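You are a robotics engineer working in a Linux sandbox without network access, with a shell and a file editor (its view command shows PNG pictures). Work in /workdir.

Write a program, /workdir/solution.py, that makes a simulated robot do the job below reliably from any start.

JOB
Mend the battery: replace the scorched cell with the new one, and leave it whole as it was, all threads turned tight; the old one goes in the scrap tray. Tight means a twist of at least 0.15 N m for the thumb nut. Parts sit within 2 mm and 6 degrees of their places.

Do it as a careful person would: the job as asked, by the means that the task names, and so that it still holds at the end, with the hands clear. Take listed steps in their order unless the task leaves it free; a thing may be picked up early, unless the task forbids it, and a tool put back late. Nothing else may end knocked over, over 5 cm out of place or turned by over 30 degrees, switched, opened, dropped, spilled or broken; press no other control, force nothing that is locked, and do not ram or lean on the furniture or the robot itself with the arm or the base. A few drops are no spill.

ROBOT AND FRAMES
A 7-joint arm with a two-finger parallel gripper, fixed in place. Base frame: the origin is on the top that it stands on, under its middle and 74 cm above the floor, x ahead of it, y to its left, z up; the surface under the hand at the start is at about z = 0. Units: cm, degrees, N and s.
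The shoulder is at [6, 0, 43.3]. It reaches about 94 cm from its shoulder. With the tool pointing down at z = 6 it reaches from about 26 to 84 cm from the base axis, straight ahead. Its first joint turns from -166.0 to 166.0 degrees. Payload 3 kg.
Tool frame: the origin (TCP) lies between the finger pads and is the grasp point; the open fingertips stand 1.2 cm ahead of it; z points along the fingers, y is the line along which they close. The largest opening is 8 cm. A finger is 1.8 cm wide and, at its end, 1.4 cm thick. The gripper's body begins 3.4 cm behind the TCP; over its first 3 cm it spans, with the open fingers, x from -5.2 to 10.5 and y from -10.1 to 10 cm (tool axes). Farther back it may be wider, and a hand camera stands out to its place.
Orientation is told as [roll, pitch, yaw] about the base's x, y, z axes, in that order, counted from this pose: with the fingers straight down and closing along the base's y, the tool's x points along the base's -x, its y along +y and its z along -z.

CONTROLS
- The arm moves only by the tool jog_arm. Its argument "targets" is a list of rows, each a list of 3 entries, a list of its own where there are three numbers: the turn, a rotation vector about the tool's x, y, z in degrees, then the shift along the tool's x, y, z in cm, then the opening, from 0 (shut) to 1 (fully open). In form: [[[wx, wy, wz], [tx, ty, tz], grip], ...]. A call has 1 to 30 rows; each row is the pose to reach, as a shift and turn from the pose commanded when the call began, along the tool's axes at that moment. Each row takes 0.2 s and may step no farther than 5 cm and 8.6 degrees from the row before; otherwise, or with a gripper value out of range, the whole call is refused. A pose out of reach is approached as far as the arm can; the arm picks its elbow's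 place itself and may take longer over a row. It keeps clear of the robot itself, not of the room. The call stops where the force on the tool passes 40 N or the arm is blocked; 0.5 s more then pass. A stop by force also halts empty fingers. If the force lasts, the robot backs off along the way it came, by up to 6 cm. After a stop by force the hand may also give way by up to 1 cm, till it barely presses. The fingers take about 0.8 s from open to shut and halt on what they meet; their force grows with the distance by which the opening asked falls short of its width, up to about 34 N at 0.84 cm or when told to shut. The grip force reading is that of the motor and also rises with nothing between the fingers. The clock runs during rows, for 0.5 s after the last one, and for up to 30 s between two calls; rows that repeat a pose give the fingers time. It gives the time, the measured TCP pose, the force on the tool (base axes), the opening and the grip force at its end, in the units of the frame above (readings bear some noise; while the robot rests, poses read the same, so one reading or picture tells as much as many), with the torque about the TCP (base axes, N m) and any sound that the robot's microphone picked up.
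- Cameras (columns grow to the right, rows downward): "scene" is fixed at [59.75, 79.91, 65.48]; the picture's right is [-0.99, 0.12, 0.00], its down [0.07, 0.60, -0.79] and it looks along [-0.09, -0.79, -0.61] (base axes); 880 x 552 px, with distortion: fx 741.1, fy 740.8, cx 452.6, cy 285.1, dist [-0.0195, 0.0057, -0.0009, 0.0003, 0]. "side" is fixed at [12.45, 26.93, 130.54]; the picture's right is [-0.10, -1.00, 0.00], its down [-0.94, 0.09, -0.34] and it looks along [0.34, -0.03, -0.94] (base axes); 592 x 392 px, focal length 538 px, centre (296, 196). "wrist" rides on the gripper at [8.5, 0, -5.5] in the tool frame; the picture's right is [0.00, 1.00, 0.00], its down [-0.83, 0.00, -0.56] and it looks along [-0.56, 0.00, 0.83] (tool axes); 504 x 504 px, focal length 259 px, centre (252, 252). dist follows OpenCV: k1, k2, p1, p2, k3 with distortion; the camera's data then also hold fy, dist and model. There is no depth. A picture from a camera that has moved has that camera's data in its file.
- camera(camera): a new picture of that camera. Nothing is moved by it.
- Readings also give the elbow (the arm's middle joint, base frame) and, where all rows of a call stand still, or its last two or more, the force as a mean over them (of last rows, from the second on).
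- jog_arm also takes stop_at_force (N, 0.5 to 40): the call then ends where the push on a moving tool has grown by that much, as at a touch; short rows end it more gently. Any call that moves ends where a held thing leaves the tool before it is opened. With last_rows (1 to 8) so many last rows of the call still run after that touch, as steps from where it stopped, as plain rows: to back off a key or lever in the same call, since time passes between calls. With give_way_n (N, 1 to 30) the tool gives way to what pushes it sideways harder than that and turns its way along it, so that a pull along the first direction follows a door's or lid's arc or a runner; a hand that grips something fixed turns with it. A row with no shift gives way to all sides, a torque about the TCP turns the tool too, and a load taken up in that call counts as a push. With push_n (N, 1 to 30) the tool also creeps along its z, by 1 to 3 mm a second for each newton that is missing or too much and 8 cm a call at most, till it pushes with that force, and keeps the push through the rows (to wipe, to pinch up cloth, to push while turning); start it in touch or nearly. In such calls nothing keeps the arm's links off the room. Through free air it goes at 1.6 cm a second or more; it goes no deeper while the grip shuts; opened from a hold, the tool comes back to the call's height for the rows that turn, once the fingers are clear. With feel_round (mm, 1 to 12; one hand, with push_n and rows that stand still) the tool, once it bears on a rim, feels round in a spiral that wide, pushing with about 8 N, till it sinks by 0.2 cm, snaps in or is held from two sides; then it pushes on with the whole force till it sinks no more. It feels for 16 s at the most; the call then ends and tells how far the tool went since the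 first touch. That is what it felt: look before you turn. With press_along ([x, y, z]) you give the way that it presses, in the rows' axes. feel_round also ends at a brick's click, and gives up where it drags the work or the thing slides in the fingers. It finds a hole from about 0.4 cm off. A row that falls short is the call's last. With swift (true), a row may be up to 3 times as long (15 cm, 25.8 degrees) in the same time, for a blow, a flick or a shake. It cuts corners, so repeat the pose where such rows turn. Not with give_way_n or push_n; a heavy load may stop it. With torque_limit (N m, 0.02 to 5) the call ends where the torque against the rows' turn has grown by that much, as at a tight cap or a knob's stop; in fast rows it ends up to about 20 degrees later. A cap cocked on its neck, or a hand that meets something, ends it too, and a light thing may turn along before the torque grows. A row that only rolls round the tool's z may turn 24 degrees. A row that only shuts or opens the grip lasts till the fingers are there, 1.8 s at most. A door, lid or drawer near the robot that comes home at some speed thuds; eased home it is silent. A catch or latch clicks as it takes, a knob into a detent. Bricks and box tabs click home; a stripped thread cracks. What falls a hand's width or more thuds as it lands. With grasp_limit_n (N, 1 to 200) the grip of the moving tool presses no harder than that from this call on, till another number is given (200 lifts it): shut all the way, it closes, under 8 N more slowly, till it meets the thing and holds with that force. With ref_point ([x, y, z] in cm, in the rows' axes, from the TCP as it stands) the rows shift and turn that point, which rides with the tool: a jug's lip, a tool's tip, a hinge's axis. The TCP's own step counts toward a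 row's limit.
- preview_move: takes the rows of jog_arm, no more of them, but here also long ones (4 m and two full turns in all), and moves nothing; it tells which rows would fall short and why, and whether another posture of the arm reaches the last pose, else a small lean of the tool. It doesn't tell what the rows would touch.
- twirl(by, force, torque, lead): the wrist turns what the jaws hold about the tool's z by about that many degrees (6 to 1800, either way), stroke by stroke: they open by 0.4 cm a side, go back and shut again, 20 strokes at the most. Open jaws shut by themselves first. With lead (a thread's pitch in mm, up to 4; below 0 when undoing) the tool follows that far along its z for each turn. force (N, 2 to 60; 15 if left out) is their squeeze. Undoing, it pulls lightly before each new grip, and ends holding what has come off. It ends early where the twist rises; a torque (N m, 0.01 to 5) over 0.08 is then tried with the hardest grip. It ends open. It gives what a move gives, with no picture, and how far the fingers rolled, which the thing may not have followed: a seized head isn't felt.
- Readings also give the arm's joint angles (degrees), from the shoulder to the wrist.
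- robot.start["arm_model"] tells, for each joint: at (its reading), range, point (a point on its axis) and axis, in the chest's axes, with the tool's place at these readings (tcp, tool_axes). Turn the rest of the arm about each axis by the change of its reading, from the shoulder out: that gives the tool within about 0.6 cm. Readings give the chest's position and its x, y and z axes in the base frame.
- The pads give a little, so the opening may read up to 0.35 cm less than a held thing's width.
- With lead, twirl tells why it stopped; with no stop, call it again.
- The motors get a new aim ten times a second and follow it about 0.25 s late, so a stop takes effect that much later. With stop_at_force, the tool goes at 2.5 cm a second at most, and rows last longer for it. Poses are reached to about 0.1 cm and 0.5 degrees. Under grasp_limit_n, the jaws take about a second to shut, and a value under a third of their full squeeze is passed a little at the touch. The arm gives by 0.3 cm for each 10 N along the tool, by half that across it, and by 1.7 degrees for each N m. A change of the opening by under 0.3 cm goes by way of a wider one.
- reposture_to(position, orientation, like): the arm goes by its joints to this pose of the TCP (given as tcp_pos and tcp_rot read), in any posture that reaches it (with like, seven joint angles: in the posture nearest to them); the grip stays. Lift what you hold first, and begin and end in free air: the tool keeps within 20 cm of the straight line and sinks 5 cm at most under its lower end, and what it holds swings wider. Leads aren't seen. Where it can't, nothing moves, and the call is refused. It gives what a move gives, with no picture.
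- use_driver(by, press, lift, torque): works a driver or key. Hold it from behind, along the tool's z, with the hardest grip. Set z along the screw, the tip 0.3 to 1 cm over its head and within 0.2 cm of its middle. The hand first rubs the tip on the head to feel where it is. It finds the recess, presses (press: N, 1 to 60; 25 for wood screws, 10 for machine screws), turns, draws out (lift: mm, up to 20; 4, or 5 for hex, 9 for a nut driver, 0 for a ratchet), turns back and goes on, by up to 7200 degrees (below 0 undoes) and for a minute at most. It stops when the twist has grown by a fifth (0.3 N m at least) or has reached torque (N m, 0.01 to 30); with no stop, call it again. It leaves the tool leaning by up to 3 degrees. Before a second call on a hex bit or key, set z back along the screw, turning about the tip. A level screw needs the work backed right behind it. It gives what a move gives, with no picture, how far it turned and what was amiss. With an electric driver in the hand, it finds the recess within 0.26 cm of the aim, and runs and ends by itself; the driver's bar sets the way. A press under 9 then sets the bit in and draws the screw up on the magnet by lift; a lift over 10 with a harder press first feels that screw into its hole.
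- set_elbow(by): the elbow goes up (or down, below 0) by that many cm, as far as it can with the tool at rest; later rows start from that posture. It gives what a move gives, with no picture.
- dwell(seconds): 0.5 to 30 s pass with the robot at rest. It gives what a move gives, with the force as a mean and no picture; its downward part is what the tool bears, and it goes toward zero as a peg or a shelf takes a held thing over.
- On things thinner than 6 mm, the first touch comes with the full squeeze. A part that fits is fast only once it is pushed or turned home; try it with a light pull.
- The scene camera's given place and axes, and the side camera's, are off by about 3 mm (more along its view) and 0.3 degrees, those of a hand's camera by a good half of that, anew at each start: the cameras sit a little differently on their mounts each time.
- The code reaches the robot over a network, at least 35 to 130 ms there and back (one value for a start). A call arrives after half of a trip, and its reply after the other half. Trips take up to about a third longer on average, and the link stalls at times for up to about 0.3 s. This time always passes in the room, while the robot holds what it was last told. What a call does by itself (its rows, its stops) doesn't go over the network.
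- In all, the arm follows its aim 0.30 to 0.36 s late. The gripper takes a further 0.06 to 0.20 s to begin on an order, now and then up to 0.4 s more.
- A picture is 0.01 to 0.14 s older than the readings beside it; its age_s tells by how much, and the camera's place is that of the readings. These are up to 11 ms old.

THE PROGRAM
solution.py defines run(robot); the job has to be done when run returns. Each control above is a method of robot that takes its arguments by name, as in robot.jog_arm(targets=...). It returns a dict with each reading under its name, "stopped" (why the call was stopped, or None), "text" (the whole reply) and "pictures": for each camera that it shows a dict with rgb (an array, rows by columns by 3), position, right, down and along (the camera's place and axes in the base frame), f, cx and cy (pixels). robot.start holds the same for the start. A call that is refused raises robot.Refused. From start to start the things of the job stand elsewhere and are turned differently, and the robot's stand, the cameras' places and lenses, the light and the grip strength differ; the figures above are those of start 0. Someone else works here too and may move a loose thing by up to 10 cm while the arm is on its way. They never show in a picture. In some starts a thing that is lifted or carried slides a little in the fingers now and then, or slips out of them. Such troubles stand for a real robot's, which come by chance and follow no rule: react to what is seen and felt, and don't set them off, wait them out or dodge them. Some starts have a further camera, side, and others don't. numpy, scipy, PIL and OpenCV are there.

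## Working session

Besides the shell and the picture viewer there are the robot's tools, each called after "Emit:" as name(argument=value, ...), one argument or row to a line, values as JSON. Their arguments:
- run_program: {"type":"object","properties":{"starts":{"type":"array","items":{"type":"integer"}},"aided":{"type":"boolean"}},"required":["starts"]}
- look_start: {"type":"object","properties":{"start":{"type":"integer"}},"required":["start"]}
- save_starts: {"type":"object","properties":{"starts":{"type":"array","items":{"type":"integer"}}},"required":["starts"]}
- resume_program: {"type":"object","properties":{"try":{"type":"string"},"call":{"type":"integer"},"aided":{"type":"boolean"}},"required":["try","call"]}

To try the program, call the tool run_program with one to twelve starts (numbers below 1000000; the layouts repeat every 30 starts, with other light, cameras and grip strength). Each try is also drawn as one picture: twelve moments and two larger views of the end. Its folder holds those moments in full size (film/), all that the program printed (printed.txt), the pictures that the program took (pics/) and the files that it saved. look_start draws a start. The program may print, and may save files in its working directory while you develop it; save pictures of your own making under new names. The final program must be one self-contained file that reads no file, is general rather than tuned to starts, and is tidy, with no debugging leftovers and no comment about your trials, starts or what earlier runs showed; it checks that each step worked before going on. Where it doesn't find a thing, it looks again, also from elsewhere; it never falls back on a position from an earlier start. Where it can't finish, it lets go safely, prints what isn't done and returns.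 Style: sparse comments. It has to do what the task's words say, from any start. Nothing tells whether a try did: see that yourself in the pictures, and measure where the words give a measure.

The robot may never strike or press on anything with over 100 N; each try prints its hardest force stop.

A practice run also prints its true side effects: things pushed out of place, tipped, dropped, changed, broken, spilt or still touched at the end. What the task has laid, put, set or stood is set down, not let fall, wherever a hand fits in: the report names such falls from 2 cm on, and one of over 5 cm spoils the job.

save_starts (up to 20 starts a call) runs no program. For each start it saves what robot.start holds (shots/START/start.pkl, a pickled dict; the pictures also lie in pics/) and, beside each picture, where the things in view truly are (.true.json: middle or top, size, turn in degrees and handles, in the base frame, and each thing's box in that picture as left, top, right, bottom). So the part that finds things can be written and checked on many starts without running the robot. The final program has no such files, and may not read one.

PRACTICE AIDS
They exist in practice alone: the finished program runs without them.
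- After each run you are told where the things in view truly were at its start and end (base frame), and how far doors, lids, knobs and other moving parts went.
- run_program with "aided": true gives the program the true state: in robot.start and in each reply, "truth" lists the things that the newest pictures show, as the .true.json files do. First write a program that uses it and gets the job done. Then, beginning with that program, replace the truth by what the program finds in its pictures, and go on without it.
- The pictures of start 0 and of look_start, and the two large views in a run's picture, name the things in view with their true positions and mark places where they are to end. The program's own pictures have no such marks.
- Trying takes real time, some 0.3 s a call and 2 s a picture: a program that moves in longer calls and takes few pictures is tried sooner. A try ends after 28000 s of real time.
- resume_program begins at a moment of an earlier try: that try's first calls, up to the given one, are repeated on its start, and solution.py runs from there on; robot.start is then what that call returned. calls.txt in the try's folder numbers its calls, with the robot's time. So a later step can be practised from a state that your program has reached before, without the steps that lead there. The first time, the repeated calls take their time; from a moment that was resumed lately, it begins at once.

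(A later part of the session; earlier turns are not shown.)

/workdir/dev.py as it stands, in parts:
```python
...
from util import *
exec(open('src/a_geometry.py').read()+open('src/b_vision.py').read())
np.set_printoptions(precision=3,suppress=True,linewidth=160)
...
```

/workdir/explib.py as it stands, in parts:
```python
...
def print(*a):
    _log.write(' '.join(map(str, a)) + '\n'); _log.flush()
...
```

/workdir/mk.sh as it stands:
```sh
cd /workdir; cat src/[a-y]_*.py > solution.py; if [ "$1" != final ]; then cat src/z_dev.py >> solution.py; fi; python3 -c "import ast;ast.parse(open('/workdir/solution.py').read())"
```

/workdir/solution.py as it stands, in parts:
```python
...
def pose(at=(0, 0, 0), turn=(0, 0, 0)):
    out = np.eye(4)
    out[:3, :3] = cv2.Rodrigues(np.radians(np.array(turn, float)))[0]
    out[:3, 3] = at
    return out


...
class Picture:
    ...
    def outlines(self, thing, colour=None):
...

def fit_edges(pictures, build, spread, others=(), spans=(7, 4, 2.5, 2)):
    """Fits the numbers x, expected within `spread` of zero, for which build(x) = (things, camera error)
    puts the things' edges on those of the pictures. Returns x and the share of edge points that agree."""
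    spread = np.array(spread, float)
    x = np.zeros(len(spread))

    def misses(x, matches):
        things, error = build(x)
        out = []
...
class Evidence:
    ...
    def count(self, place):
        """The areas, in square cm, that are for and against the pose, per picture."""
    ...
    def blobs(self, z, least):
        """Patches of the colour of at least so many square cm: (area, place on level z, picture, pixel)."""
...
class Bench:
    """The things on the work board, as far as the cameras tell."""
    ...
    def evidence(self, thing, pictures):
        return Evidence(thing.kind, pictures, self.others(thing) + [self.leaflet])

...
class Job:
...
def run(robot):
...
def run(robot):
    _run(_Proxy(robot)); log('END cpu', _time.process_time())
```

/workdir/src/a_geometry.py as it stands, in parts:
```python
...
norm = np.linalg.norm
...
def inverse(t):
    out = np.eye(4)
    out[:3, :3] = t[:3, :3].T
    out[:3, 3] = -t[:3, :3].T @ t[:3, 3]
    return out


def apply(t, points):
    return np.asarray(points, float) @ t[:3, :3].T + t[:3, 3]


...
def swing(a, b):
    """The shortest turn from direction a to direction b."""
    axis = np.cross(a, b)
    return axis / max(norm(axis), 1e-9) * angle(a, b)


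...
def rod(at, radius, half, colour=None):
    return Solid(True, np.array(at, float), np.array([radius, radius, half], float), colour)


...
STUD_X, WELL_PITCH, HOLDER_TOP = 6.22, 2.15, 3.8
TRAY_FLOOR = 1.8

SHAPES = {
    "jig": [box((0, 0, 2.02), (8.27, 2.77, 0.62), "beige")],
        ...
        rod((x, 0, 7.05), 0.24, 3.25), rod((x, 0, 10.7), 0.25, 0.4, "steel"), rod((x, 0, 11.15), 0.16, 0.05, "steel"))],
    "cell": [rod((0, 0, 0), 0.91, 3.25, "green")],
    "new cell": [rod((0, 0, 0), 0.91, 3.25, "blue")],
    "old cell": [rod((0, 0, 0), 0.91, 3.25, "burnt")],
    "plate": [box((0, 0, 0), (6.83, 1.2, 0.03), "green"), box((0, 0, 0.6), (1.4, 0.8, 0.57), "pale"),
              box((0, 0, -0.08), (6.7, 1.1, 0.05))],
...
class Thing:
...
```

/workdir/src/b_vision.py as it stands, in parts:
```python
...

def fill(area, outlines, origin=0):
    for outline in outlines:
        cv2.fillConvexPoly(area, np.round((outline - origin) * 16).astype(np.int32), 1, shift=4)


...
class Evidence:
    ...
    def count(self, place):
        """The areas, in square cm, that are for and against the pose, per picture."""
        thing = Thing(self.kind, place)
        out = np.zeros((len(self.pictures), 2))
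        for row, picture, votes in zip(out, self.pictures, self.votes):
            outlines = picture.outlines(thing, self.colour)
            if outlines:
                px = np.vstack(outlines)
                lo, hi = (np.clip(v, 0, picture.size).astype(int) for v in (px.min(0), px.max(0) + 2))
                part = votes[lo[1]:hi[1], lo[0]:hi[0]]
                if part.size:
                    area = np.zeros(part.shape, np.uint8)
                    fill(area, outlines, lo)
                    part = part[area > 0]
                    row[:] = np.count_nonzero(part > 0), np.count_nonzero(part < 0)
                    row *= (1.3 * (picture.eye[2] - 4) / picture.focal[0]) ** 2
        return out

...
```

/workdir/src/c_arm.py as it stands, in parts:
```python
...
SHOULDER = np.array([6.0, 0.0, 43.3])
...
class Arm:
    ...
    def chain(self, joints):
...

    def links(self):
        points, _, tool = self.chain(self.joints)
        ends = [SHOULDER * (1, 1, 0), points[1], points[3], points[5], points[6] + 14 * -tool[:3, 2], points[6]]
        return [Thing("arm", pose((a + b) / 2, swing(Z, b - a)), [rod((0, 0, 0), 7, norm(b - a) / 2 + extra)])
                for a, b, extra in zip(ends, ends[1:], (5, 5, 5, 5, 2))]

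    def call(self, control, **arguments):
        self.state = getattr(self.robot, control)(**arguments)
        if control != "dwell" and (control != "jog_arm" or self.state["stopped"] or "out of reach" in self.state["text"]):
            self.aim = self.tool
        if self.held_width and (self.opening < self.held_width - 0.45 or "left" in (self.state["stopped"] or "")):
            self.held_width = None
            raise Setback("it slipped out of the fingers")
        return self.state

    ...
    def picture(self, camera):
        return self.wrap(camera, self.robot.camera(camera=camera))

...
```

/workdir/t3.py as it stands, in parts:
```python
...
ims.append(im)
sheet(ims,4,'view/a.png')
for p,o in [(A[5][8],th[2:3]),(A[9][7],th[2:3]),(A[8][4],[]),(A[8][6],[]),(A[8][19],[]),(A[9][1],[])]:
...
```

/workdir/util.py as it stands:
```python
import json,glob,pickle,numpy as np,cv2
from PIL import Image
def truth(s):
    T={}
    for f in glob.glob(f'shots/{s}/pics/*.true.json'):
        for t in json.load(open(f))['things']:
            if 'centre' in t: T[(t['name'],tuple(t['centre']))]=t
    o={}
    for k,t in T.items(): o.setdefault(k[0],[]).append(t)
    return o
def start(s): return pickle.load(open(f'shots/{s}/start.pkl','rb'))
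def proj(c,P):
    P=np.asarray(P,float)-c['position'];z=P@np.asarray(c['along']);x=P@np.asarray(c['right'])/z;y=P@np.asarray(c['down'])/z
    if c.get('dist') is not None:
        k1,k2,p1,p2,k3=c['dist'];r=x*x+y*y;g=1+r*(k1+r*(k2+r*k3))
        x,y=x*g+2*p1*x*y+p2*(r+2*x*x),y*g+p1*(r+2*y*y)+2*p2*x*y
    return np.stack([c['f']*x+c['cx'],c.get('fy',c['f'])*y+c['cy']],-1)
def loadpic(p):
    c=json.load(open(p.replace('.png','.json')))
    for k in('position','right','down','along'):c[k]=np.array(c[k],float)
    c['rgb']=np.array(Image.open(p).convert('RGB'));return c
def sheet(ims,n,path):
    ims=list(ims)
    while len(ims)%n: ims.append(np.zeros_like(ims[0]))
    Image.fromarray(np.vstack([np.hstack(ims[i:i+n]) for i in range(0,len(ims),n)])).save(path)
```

```bash
cd /workdir && cut -c1-260 runs/011_start5/log.txt; ls runs/011_start5/pics | head -80
```

```text
1 survey/find_pack/jaws jog_a t 0.9 [48.11, 28.59, 28.71] [0.0, 0.0, 0.0] op 7.99 Fz -0.9 j5 [0.0, 39.3] 
2 survey/find_pack/move jog_a t 2.6 [48.08, 28.68, 32.94] [0.0, 0.0, 0.0] op 7.99 Fz -0.3 j5 [0.0, 45.5] 
3 survey/find_pack/look_on/look scene
   TRUTH new cell [74.8, 39.8, 4.7] yaw -11.0 tilt 0
   TRUTH pack cover [56.2, 21.6, 7.0] yaw -135.0 tilt 0
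   TRUTH thumb nut [60.6, 26.0, 11.0] yaw -135.0 tilt 0
   TRUTH thumb nut [51.8, 17.2, 11.0] yaw -135.0 tilt 0
   TRUTH cell holder [56.2, 21.6, 6.3] yaw -135.0 tilt 0
   TRUTH scrap tray [44.5, 2.8, 2.7] yaw -135.0 tilt 0
4 survey/find_pack/look_on/look side
5 survey/find_pack/look wrist
6 survey/find_pack/look_from/travel/move jog_a t 5.3 [52.9, 17.7, 33.01] [-0.1, 0.1, 45.5] op 7.99 Fz 0.1 j5 [-0.2, 45.3] 
7 survey/find_pack/look_from/look wrist
8 survey/look wrist
9 survey/look_from/travel/move jog_a t 7.1 [56.6, 21.4, 32.87] [-0.1, 0.1, 45.5] op 7.99 Fz 0.4 j5 [0.6, 47.4] 
10 survey/look_from/travel/move jog_a t 9.4 [56.47, 21.53, 15.88] [-0.1, 0.1, 45.5] op 7.99 Fz 0.3 j5 [4.0, 26.0] 
11 survey/look_from/look wrist
12 survey/look_from/travel/move jog_a t 13.2 [58.69, 19.4, 15.98] [0.2, 0.1, -44.3] op 7.99 Fz 0.4 j5 [21.6, 29.1] 
13 survey/look_from/travel/move jog_a t 14.7 [58.7, 19.41, 14.97] [0.2, 0.1, -44.3] op 7.99 Fz -0.1 j5 [22.3, 28.1] 
14 survey/look_from/look wrist
15 survey/look_from/travel/move jog_a t 16.8 [58.69, 19.36, 27.04] [0.2, 0.1, -44.3] op 7.99 Fz 0.5 j5 [11.6, 40.9] 
16 survey/look_from/travel/move jog_a t 18.3 [56.58, 21.53, 26.97] [0.2, 0.1, -44.3] op 7.99 Fz 0.4 j5 [10.3, 39.8] 
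17 survey/look_from/look wrist
18 survey/look_from/travel/move jog_a t 23.2 [56.52, 21.51, 27.07] [0.0, 0.1, 111.1] op 7.99 Fz -0.3 j5 [1.9, 39.6] 
19 survey/look_from/travel/move jog_a t 24.9 [56.47, 21.56, 26.9] [0.0, 0.1, 135.6] op 7.99 Fz 0.4 j5 [1.9, 39.3] 
20 survey/look_from/look wrist
21 survey/look_from/travel/move jog_a t 26.4 [54.42, 23.68, 26.98] [0.0, 0.1, 135.6] op 7.99 Fz 0.0 j5 [1.3, 38.7] 
22 survey/look_from/travel/move jog_a t 28.5 [54.26, 23.65, 14.9] [0.0, 0.1, 135.6] op 7.99 Fz -0.5 j5 [2.4, 23.7] 
23 survey/look_from/look wrist
24 survey/look_from/travel/move jog_a t 30.1 [54.37, 23.6, 15.98] [0.0, 0.1, 135.6] op 7.99 Fz -0.1 j5 [2.2, 24.9] 
25 survey/look_from/travel/move jog_a t 33.2 [56.53, 21.54, 16.03] [0.2, 0.0, -159.4] op 7.99 Fz 0.1 j5 [-9.6, 26.5] 
26 survey/look_from/look wrist
27 survey/look_from/travel/move jog_a t 38.3 [62.09, 27.15, 15.95] [0.2, 0.1, 46.7] op 7.99 Fz -0.2 j5 [21.6, 36.1] 
28 survey/look_from/travel/move jog_a t 39.3 [62.06, 27.18, 15.93] [0.2, 0.1, 45.7] op 7.99 Fz 0.0 j5 [21.8, 36.2] 
29 survey/look_from/travel/move jog_a t 40.8 [62.18, 27.22, 14.51] [0.2, 0.1, 45.7] op 7.99 Fz 0.0 j5 [22.4, 35.1] 
30 survey/look_from/look wrist
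31 survey/look_from/travel/move jog_a t 42.8 [61.99, 27.21, 24.01] [0.2, 0.1, 45.7] op 7.99 Fz 0.9 j5 [16.3, 43.6] 
32 survey/look_from/travel/move jog_a t 44.4 [65.68, 30.83, 23.96] [0.2, 0.1, 45.7] op 7.99 Fz -0.1 j5 [18.3, 49.0] 
33 survey/look_from/look wrist
34 survey/travel/move jog_a t 48.0 [65.66, 30.73, 27.96] [0.2, 0.1, 45.7] op 7.99 Fz -0.3 j5 [16.3, 52.8] 
35 survey/travel/move jog_a t 50.7 [42.05, 18.82, 27.8] [0.1, -0.1, 45.2] op 7.99 Fz -0.2 j5 [-7.1, 34.0] 
36 survey/look wrist
37 survey/look_on/look scene
38 survey/look_on/look side
   # recheck CHANGED tray [44.43  2.6   2.7 ] yaw 46.3 up [0. 0. 1.]; new cell [75.03 39.96  4.65] yaw 45.0 up [0. 0. 1.] lost [] cpu 0.4
   # survey jig [56.24 21.61  0.  ] yaw 45.0 up [0. 0. 1.]; holder [56.24 21.61  0.  ] yaw 45.0 up [0. 0. 1.]; cover [56.24 21.61  7.05] yaw 45.0 up [0. 0. 1.]; nut [51.85 17.21 11.01] yaw 45.0 up [0. 0. 1.]; nut [60.64 26.01 11.01] yaw 45.0 up [0. 0. 1.]; tra
39 remove/unscrew/reach_for/travel/move jog_a t 53.9 [51.8, 17.27, 27.94] [0.1, -0.1, 45.2] op 7.99 Fz 0.3 j5 [3.9, 37.1] 
40 remove/unscrew/reach_for/travel/move jog_a t 56.0 [51.8, 17.07, 14.49] [0.1, -0.1, 45.2] op 7.99 Fz -0.5 j5 [26.4, 20.7] 
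41 remove/unscrew/reach_for/look wrist
42 remove/unscrew/reach_for/look scene
43 remove/unscrew/reach_for/jaws jog_a t 57.4 [51.8, 17.07, 14.49] [0.1, -0.1, 45.2] op 3.58 Fz 0.4 j5 [26.4, 20.7] 
44 remove/unscrew/reach_for/move jog_a t 58.9 [51.81, 17.18, 15.25] [0.1, -0.1, 45.2] op 3.58 Fz 0.1 j5 [25.2, 21.5] 
45 remove/unscrew/reach_for/look wrist
   . refine nut [51.87 17.25 11.01] yaw 45.0 up [0. 0. 1.] d [ 0.02  0.05 -0.  ] q 0.99
46 remove/unscrew/reach_for/move jog_a t 60.5 [51.8, 17.18, 14.51] [0.1, -0.1, 45.2] op 3.58 Fz 0.0 j5 [26.1, 20.8] 
47 remove/unscrew/reach_for/creep jog_a t 62.4 [51.8, 17.19, 11.87] [0.1, -0.2, 45.2] op 3.58 Fz 0.0 j5 [29.0, 17.9] 
48 remove/unscrew/reach_for/settle/move jog_a t 63.9 [51.78, 17.19, 11.74] [0.1, -0.1, 45.2] op 3.58 Fz 0.3 j5 [29.1, 17.8] 
49 remove/unscrew/reach_for/settle jog_a t 65.0 [51.9, 17.17, 11.74] [0.1, -0.1, 45.2] op 3.58 Fz 0.5 j5 [29.0, 17.9] 
50 remove/unscrew/reach_for/settle jog_a t 66.0 [51.79, 17.2, 11.75] [0.1, -0.1, 45.2] op 3.58 Fz -0.3 j5 [29.1, 17.8] 
51 remove/unscrew/reach_for/settle jog_a t 67.1 [51.92, 17.29, 11.74] [0.1, -0.1, 45.2] op 3.58 Fz 0.3 j5 [29.0, 17.9] 
52 remove/unscrew/reach_for/settle jog_a t 68.2 [51.92, 17.3, 11.74] [-0.2, 0.3, 44.7] op 3.58 Fz -0.4 j5 [28.5, 18.2] 
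53 remove/unscrew/reach_for/settle jog_a t 69.3 [51.8, 17.23, 11.72] [-0.2, 0.2, 44.7] op 3.58 Fz -0.9 j5 [28.5, 18.0] 
54 remove/unscrew twirl t 137.1 [51.74, 17.16, 11.92] [0.5, -0.8, -105.0] op 3.48 Fz -0.1 j5 [-55.4, 27.8] fingers rolled: -930.0|strokes: 6
55 remove/unscrew twirl t 212.6 [51.73, 17.21, 12.15] [1.0, -0.4, -105.4] op 3.47 Fz 0.6 j5 [-60.3, 29.8] fingers rolled: -900.0|strokes: 6
56 remove/unscrew twirl t 243.9 [51.67, 17.14, 12.73] [0.9, -0.7, -105.6] op 2.19 Fz 0.2 j5 [-59.6, 31.0] fingers rolled: -360.0|strokes: 3|stopped: it has come off its thread and is still held
57 remove/unscrew/take/check_load/look wrist
   TRUTH thumb nut [51.7, 17.1, 12.0] yaw -113.0 tilt 1
   . refine nut [51.78 17.29 12.15] yaw 45.1 up [-0.   -0.01  1.  ] d [0.07 0.05 0.14] q 0.95
   . refine nut [51.77 17.25 12.12] yaw 45.0 up [0. 0. 1.] d [0.08 0.1  0.11] q 0.95
   # check_load nut [51.78 17.29 12.15] yaw 45.1 up [-0.   -0.01  1.  ] in hand [0.18 0.05 0.58] [ 0.99  1.12 -0.  ] cpu 0.1
58 remove/unscrew/lift_out/creep jog_a t 245.5 [51.66, 17.17, 14.28] [0.8, -0.7, -105.6] op 2.19 Fz -0.2 j5 [-57.1, 31.8] 
59 remove/unscrew/unwind jog_a t 247.6 [51.72, 17.26, 14.23] [0.5, 1.1, 151.2] op 2.19 Fz 0.3 j5 [-39.9, 23.4] 
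60 remove/park/set_down/travel/move jog_a t 252.0 [52.11, 9.01, 14.19] [0.8, -0.4, 45.3] op 2.19 Fz -0.3 j5 [-13.1, 16.8] 
61 remove/park/set_down/travel/move jog_a t 253.5 [52.11, 9.01, 13.02] [0.8, -0.5, 45.4] op 2.19 Fz -0.8 j5 [-14.1, 15.4] 
62 remove/park/set_down/check_load/look wrist
   TRUTH thumb nut [52.1, 9.0, 12.3] yaw 38.0 tilt 1
   . refine nut [51.99  8.92 12.43] yaw -163.9 up [0.02 0.02 1.  ] d [ 0.05 -0.   -0.  ] q 0.96
   . refine nut [51.99  8.92 12.44] yaw -164.0 up [0.02 0.02 1.  ] d [-0.03 -0.08 -0.  ] q 0.95
   # check_load nut [52.07  8.93 12.29] yaw -164.0 up [0.01 0.01 1.  ] in hand [ 0.09 -0.04  0.72] [ 0.76  1.58 -0.  ] cpu 0.1
63 remove/park/set_down/look scene
64 remove/park/set_down/travel/move jog_a t 255.2 [52.1, 8.98, 12.9] [0.9, -1.4, 45.3] op 2.19 Fz -0.4 j5 [-13.6, 14.1] 
65 remove/park/set_down/move jog_a t 257.3 [52.06, 9.08, 4.75] [0.9, -1.4, 45.3] op 2.19 Fz 0.2 j5 [-17.0, 5.2] 
66 remove/park/set_down/creep jog_a t 258.8 [52.05, 9.03, 3.25] [0.9, -1.4, 45.3] op 2.19 Fz 0.2 j5 [-17.2, 3.8] 
67 remove/park/set_down/creep jog_a t 260.6 [52.12, 9.03, 2.87] [0.9, -1.4, 45.3] op 2.19 Fz 0.5 j5 [-17.2, 3.6] stopped in row 6: the force on the tool changed by as much as was asked; the commanded pose now lies on the ro
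68 remove/park/set_down/let_go/check_load/look wrist
   TRUTH thumb nut [52.1, 9.0, 2.1] yaw 38.0 tilt 2
   . refine nut [52.02  8.95  2.29] yaw -164.0 up [0.01 0.   1.  ] d [ 0.01 -0.    0.  ] q 0.93
   . refine nut [52.01  8.95  2.29] yaw -164.0 up [0.01 0.   1.  ] d [0.04 0.03 0.01] q 0.93
   # check_load nut [52.1   8.96  2.15] yaw -164.0 up [ 0. -0.  1.] in hand [ 0.08 -0.05  0.72] [ 0.7   1.33 -0.  ] cpu 0.1
69 remove/park/set_down/let_go/jaws jog_a t 261.8 [52.12, 9.03, 2.87] [0.9, -1.4, 45.3] op 3.59 Fz 0.3 j5 [-17.2, 3.6] 
70 remove/park/set_down/let_go/creep jog_a t 263.7 [52.06, 8.95, 5.33] [1.0, -1.4, 45.3] op 3.59 Fz -1.0 j5 [-17.0, 5.8] 
71 remove/park/set_down/let_go/rise/move jog_a t 265.6 [51.98, 9.05, 14.48] [0.9, -1.4, 45.3] op 3.59 Fz 0.1 j5 [-12.7, 15.9] 
72 remove/unscrew/reach_for/travel/move jog_a t 268.0 [60.55, 25.79, 14.63] [0.0, -0.2, 45.1] op 3.59 Fz 0.7 j5 [-14.2, 30.9] 
73 remove/unscrew/reach_for/look wrist
   TRUTH thumb nut [52.1, 9.1, 2.1] yaw 38.0 tilt 0
74 remove/unscrew/reach_for/look scene
   # recheck CHANGED tray [44.43  2.6   2.7 ] yaw 46.3 up [0. 0. 1.]; new cell [75.03 39.96  4.65] yaw 45.0 up [0. 0. 1.]; nut [52.1   8.96  2.11] yaw -164.0 up [-0.  0.  1.] lost ['tray'] cpu 0.0
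   !! Failure the tray was not found
75 look wrist
76 look wrist
77 look_on/look scene
78 look_on/look side
79  dwell t 273.9 [60.56, 25.78, 14.64] [0.0, -0.3, 45.1] op 3.59 Fz 0.6 j5 [-14.2, 30.9] 
80 look_on/look scene
81 look_on/look side
END cpu 5.471207045
000_scene.json
000_scene.png
000_side.json
000_side.png
000_wrist.json
000_wrist.png
003_scene.json
003_scene.png
004_side.json
004_side.png
005_wrist.json
005_wrist.png
007_wrist.json
007_wrist.png
008_wrist.json
008_wrist.png
012_wrist.json
012_wrist.png
016_wrist.json
016_wrist.png
019_wrist.json
019_wrist.png
023_wrist.json
023_wrist.png
027_wrist.json
027_wrist.png
030_wrist.json
030_wrist.png
035_wrist.json
035_wrist.png
039_wrist.json
039_wrist.png
043_wrist.json
043_wrist.png
044_scene.json
044_scene.png
045_side.json
045_side.png
049_wrist.json
049_wrist.png
050_scene.json
050_scene.png
053_wrist.json
053_wrist.png
070_wrist.json
070_wrist.png
075_wrist.json
075_wrist.png
076_scene.json
076_scene.png
081_wrist.json
081_wrist.png
087_wrist.json
087_wrist.png
088_scene.json
088_scene.png
089_wrist.json
089_wrist.png
090_wrist.json
090_wrist.png
091_scene.json
091_scene.png
092_side.json
092_side.png
094_scene.json
094_scene.png
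095_side.json
095_side.png
```

```bash
cd /workdir && cat > replay.py <<'E'
import json,glob,os,sys,numpy as np,cv2,types
from util import *
class Stop(BaseException): pass
class Fake:
    class Refused(Exception): pass
    def __init__(s,folder,upto=10**9):
        s.R=[json.loads(l) for l in open(folder+'/replies.txt')]; s.upto=upto
        s.files={c:sorted(glob.glob(f'{folder}/pics/*_{c}.png'),key=lambda p:int(os.path.basename(p).split('_')[0])) for c in('wrist','scene','side')}
        s.idx={c:0 for c in s.files}; s.n=0; s.path={}; s.start=s.reply(0)
    def reply(s,i):
        d=dict(s.R[i][2]); d['pictures']={}
        for c,(pos,age,chk) in d.pop('pics').items():
            for j in range(s.idx[c],len(s.files[c])):
                p=loadpic(s.files[c][j])
                if int(p['rgb'].astype(np.int64).sum())==chk: s.idx[c]=j; break
            else: raise RuntimeError(f'no picture for call {i} {c}')
            p['position']=np.array(pos); d['pictures'][c]=p; s.path[i,c]=s.files[c][j]
        return d
    def __getattr__(s,name):
        def f(**k):
            s.n+=1
            if s.n>s.upto or s.n>=len(s.R): raise Stop()
            if s.R[s.n][0]!=name or (name=='camera' and s.R[s.n][1]!=k): print('DIVERGED at',s.n,name,s.R[s.n][0]); raise Stop()
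            return s.reply(s.n)
        return f
def module(path='solution.py'):
    os.environ['DEVLOG']='/tmp/replay_log.txt'; os.environ['DEVJ']='/dev/null'
    m=types.ModuleType('sol'); exec(compile(open(path).read(),path,'exec'),m.__dict__); return m
def replay(folder,upto=10**9,path=None):
    """returns module, job, {call: Picture}"""
    m=module(path or folder+'/solution.py'); r=Fake(folder,upto); P={}; J=[]
    old=m.Bench.look
    def look(self,*a,**k):
        p=old(self,*a,**k); P[r.n]=p; return p
    m.Bench.look=look
    oi=m.Job.__init__
    def init(self,*a): J.append(self); oi(self,*a)
    m.Job.__init__=init
    try: m.run(r)
    except Stop: pass
    return m,J[0],P
def draw(p,things,votes=None,size=None):
    im=np.clip(p.rgb,0,255).astype(np.uint8).copy()
    if votes is not None:
        im[votes>0]=(im[votes>0]*0.3+np.array([255,0,255])*0.7).astype(np.uint8); im[votes==0]//=2
    for t in things:
        for o in p.outlines(t): cv2.polylines(im,[np.round(o*16).astype(np.int32)],True,(0,255,0) if t.kind not in('hand','arm') else (255,255,0),1,cv2.LINE_AA,4)
    if size:
        k=size/max(im.shape[:2]); im=cv2.resize(im,None,fx=k,fy=k,interpolation=cv2.INTER_AREA); o=np.zeros((size,size,3),np.uint8); o[:im.shape[0],:im.shape[1]]=im[:size,:size]; im=o
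    return im
E
cat > t5.py <<'E'
from replay import *
m,job,P=replay('runs/011_start5',74)
b=job.bench
ev=b.evidence(b.tray,[P[73],P[74]]); print(ev.count(b.tray.pose),[p.white for p in ev.pictures])
ims=[draw(p,b.things+p.screens+[b.leaflet],v,700) for p,v in zip(ev.pictures,ev.votes)]
m,job,P=replay('runs/011_start1')
b=job.bench; ks=list(P); print(ks)
pics=[P[k] for k in ks if k>=8]
ev=b.evidence(b.new_cell,pics); print(ev.count(m.pose((53,30.5,4.65))).T,[p.white for p in ev.pictures])
print([(round(a,1),at) for a,at,_,_ in ev.blobs(4.65,1.2)])
ims+=[draw(p,b.things+p.screens+[b.leaflet],v,700) for p,v in list(zip(ev.pictures,ev.votes))[:2]]
sheet(ims,2,'view/a.png')
E
python3 t5.py
```

```text
not done: the tray was not found
[[ 0.    0.  ]
 [ 2.16 52.42]] [array([-0.11,  0.  ,  5.07]), array([-0.14,  0.02,  5.05])]
not done: the new cell was not found
[3, 4, 5, 7, 8, 11, 14, 17, 20, 23, 26, 30, 33, 36, 37, 38, 39, 40, 41, 42, 44, 45]
[[ 6.85  6.98  1.62 15.38  8.8   9.13 10.23  8.67  7.78  6.59  7.62  3.62  6.66  6.55  7.59  3.43  7.6   3.62]
 [ 4.58  2.45  0.17 14.15  5.52  3.67  0.86  0.73  6.93  3.62  4.04  7.98  3.56  3.67  4.06  8.17  4.05  7.98]] [array([-0.13,  0.01,  5.25]), array([-0.13,  0.01,  5.1 ]), array([-0.13,  0.01,  4.99]), array([-0.13,  0.01,  5.1 ]), array([-0.13,  0.01,  5.01]), array([-0.13,  0.01,  5.  ]), array([-0.13,  0.01,  5.1 ]), array([-0.13,  0.01,  5.22]), array([-0.13,  0.01,  5.08]), array([-0.13,  0.01,  5.32]), array([-0.06, -0.03,  5.05]), array([-0.1 ,  0.  ,  5.04]), array([-0.13,  0.01,  5.22]), array([-0.13,  0.01,  5.24]), array([-0.06, -0.03,  5.06]), array([-0.1 ,  0.  ,  5.04]), array([-0.06, -0.03,  5.06]), array([-0.1 ,  0.  ,  5.04])]
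[(np.float64(9.7), array([52.83, 30.35,  4.65])), (np.float64(9.1), array([52.95, 31.04,  4.65])), (np.float64(8.7), array([52.85, 30.32,  4.65])), (np.float64(7.8), array([52.58, 30.1 ,  4.65])), (np.float64(7.7), array([52.55, 30.06,  4.65])), (np.float64(7.6), array([52.56, 30.07,  4.65])), (np.float64(6.7), array([53.01, 29.9 ,  4.65])), (np.float64(6.6), array([52.82, 31.09,  4.65])), (np.float64(6.6), array([52.82, 31.08,  4.65])), (np.float64(6.6), array([52.82, 31.08,  4.65])), (np.float64(6.3), array([52.61, 29.95,  4.65])), (np.float64(5.8), array([52.5 , 30.09,  4.65])), (np.float64(4.7), array([52.86, 29.89,  4.65])), (np.float64(3.7), array([53.46, 28.72,  4.65])), (np.float64(2.1), array([52.11, 30.76,  4.65])), (np.float64(2.1), array([52.11, 30.79,  4.65])), (np.float64(2.1), array([52.11, 30.79,  4.65]))]
```

View /workdir/view/a.png

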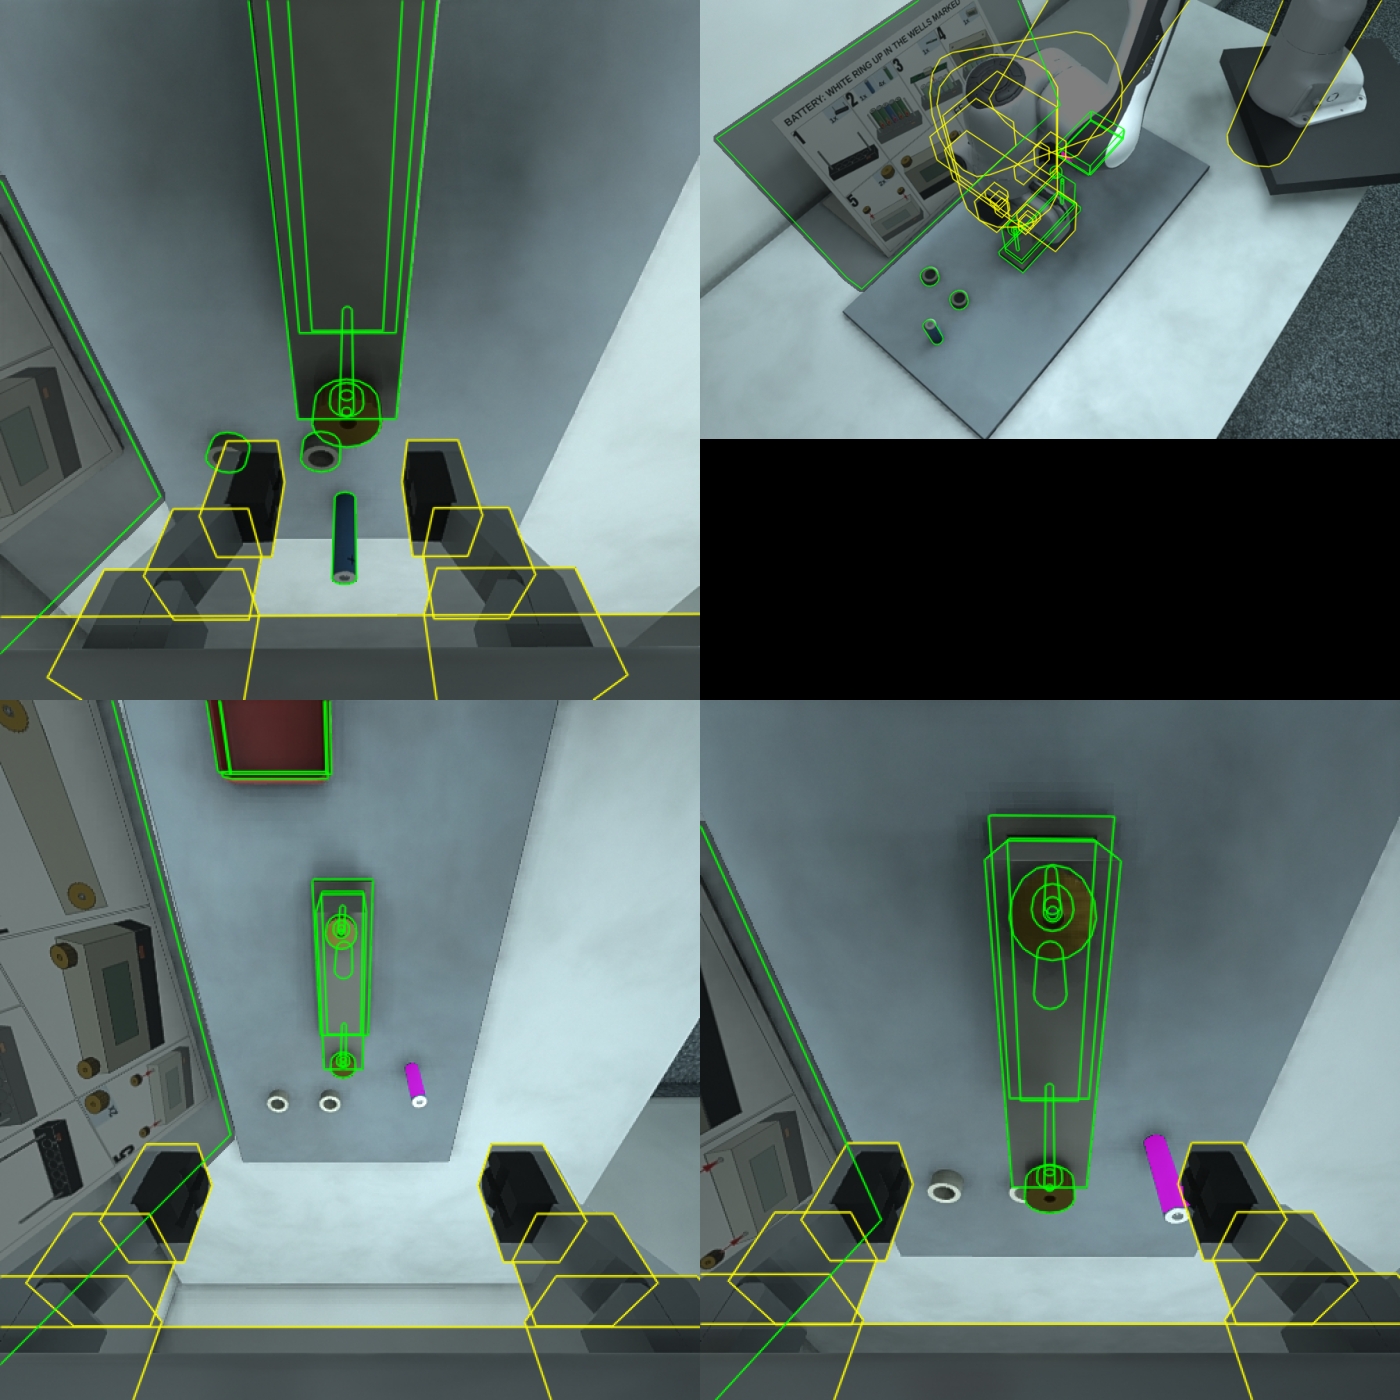

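```bash
cd /workdir && python3 - <<'E'
p='src/c_arm.py';s=open(p).read()
a=s.index('    def links(self):'); b=s.index('    def call(self')
s=s[:a]+'''    def links(self):
        points, axes, tool = self.chain(self.joints)
        shoulder, elbow, wrist, hand = points[[1, 3, 5, 6]]
        spans = [(SHOULDER * (1, 1, 0), shoulder, 10), (shoulder, elbow, 13), (elbow, wrist, 10),
                 (elbow - 8 * axes[3], elbow + 8 * axes[3], 9), (wrist - 9 * axes[5], wrist + 9 * axes[5], 8),
                 (elbow, wrist + 9 * axes[5], 8), (elbow, wrist - 9 * axes[5], 8),
                 (hand - 13 * tool[:3, 2], hand - 3 * tool[:3, 2], 7)]
        return [Thing("arm", pose((a + b) / 2, swing(Z, b - a)), [rod((0, 0, 0), radius, norm(b - a) / 2 + 5)])
                for a, b, radius in spans]

'''+s[b:]
open(p,'w').write(s)
p='src/a_geometry.py';s=open(p).read()
s=s.replace('''    "cell": [rod((0, 0, 0), 0.91, 3.25, "green")],
    "new cell": [rod((0, 0, 0), 0.91, 3.25, "blue")],
    "old cell": [rod((0, 0, 0), 0.91, 3.25, "burnt")],
''','''    "cell": [rod((0, 0, 0), 0.91, 3.25, "green")],
    "new cell": [rod((0, 0, 0), 0.91, 3.25, "blue")] + CELL_ENDS,
    "old cell": [rod((0, 0, 0), 0.91, 3.25, "burnt")] + CELL_ENDS,
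''').replace('''TRAY_FLOOR = 1.8
''','''TRAY_FLOOR = 1.8
CELL_ENDS = [rod((0, 0, s * 3.21), 0.91, 0.04) for s in (-1, 1)]
''')
open(p,'w').write(s)
p='src/b_vision.py';s=open(p).read()
s=s.replace('''def fill(area, outlines, origin=0):
    for outline in outlines:
        cv2.fillConvexPoly(area, np.round((outline - origin) * 16).astype(np.int32), 1, shift=4)''','''def fill(area, outlines, origin=0, value=1):
    for outline in outlines:
        cv2.fillConvexPoly(area, np.round((outline - origin) * 16).astype(np.int32), value, shift=4)''')
s=s.replace('''                    fill(area, outlines, lo)
''','''                    fill(area, outlines, lo)
                    eye = apply(inverse(place), picture.eye)
                    before = [s for s in thing.solids if s.colour != self.colour and s.at @ (eye - s.at) > 0]
                    fill(area, picture.outlines(Thing(self.kind, place, before)), lo, 0)
''')
open(p,'w').write(s)
E
bash mk.sh
cat > t5.py <<'E'
from replay import *
ims=[]
for f,n in(('011_start5',74),('011_start1',38),('011_start3',38)):
    m,job,P=replay('runs/'+f,n,'solution.py')
    b=job.bench
    print([ (t.kind,t.at) for t in b.loose],b.lost)
    pics=[p for k,p in P.items() if k>=8]
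    ev=b.evidence(b.new_cell,pics); print(ev.count(b.new_cell.pose).T)
    pics=[p for p in P.values() if p.size[0]!=504][-2:]
    ev=b.evidence(b.tray,pics)
    ims+=[draw(p,b.things+p.screens,None,700)[:460] for p,v in zip(ev.pictures,ev.votes)]
sheet(ims,2,'view/a.png')
E
python3 t5.py
```

```text
[('tray', array([44.43,  2.6 ,  2.7 ])), ('new cell', array([75.03, 39.86,  4.65])), ('nut', array([52.1 ,  8.96,  2.11]))] []
[[ 6.36  4.99  0.   16.71 13.34  0.    0.    5.84  7.02  5.51  5.99  1.68  1.76  6.04  2.31  0.    1.91  5.96  0.    5.53  6.01]
 [ 1.48  1.07  0.    1.71  1.64  0.    0.    0.94  1.32  1.55  1.85  3.46  0.3   1.8   0.48  0.    0.15  1.88  0.    0.92  1.83]]
[('tray', array([37.24, -4.56,  2.7 ])), ('new cell', array([52.93, 30.55,  4.65]))] []
[[ 6.85  7.05  1.59 15.44  8.8   9.17 10.26  8.77  7.83  6.59  7.44  3.62]
 [ 1.73  0.8   0.03  2.74  1.59  1.03  0.62  0.67  1.43  1.56  1.37  2.6 ]]
[] []Traceback (most recent call last):
  File "/workdir/t5.py", line 8, in <module>
    ev=b.evidence(b.new_cell,pics); print(ev.count(b.new_cell.pose).T)
                  ^^^^^^^^^^
AttributeError: 'Bench' object has no attribute 'new_cell'
```

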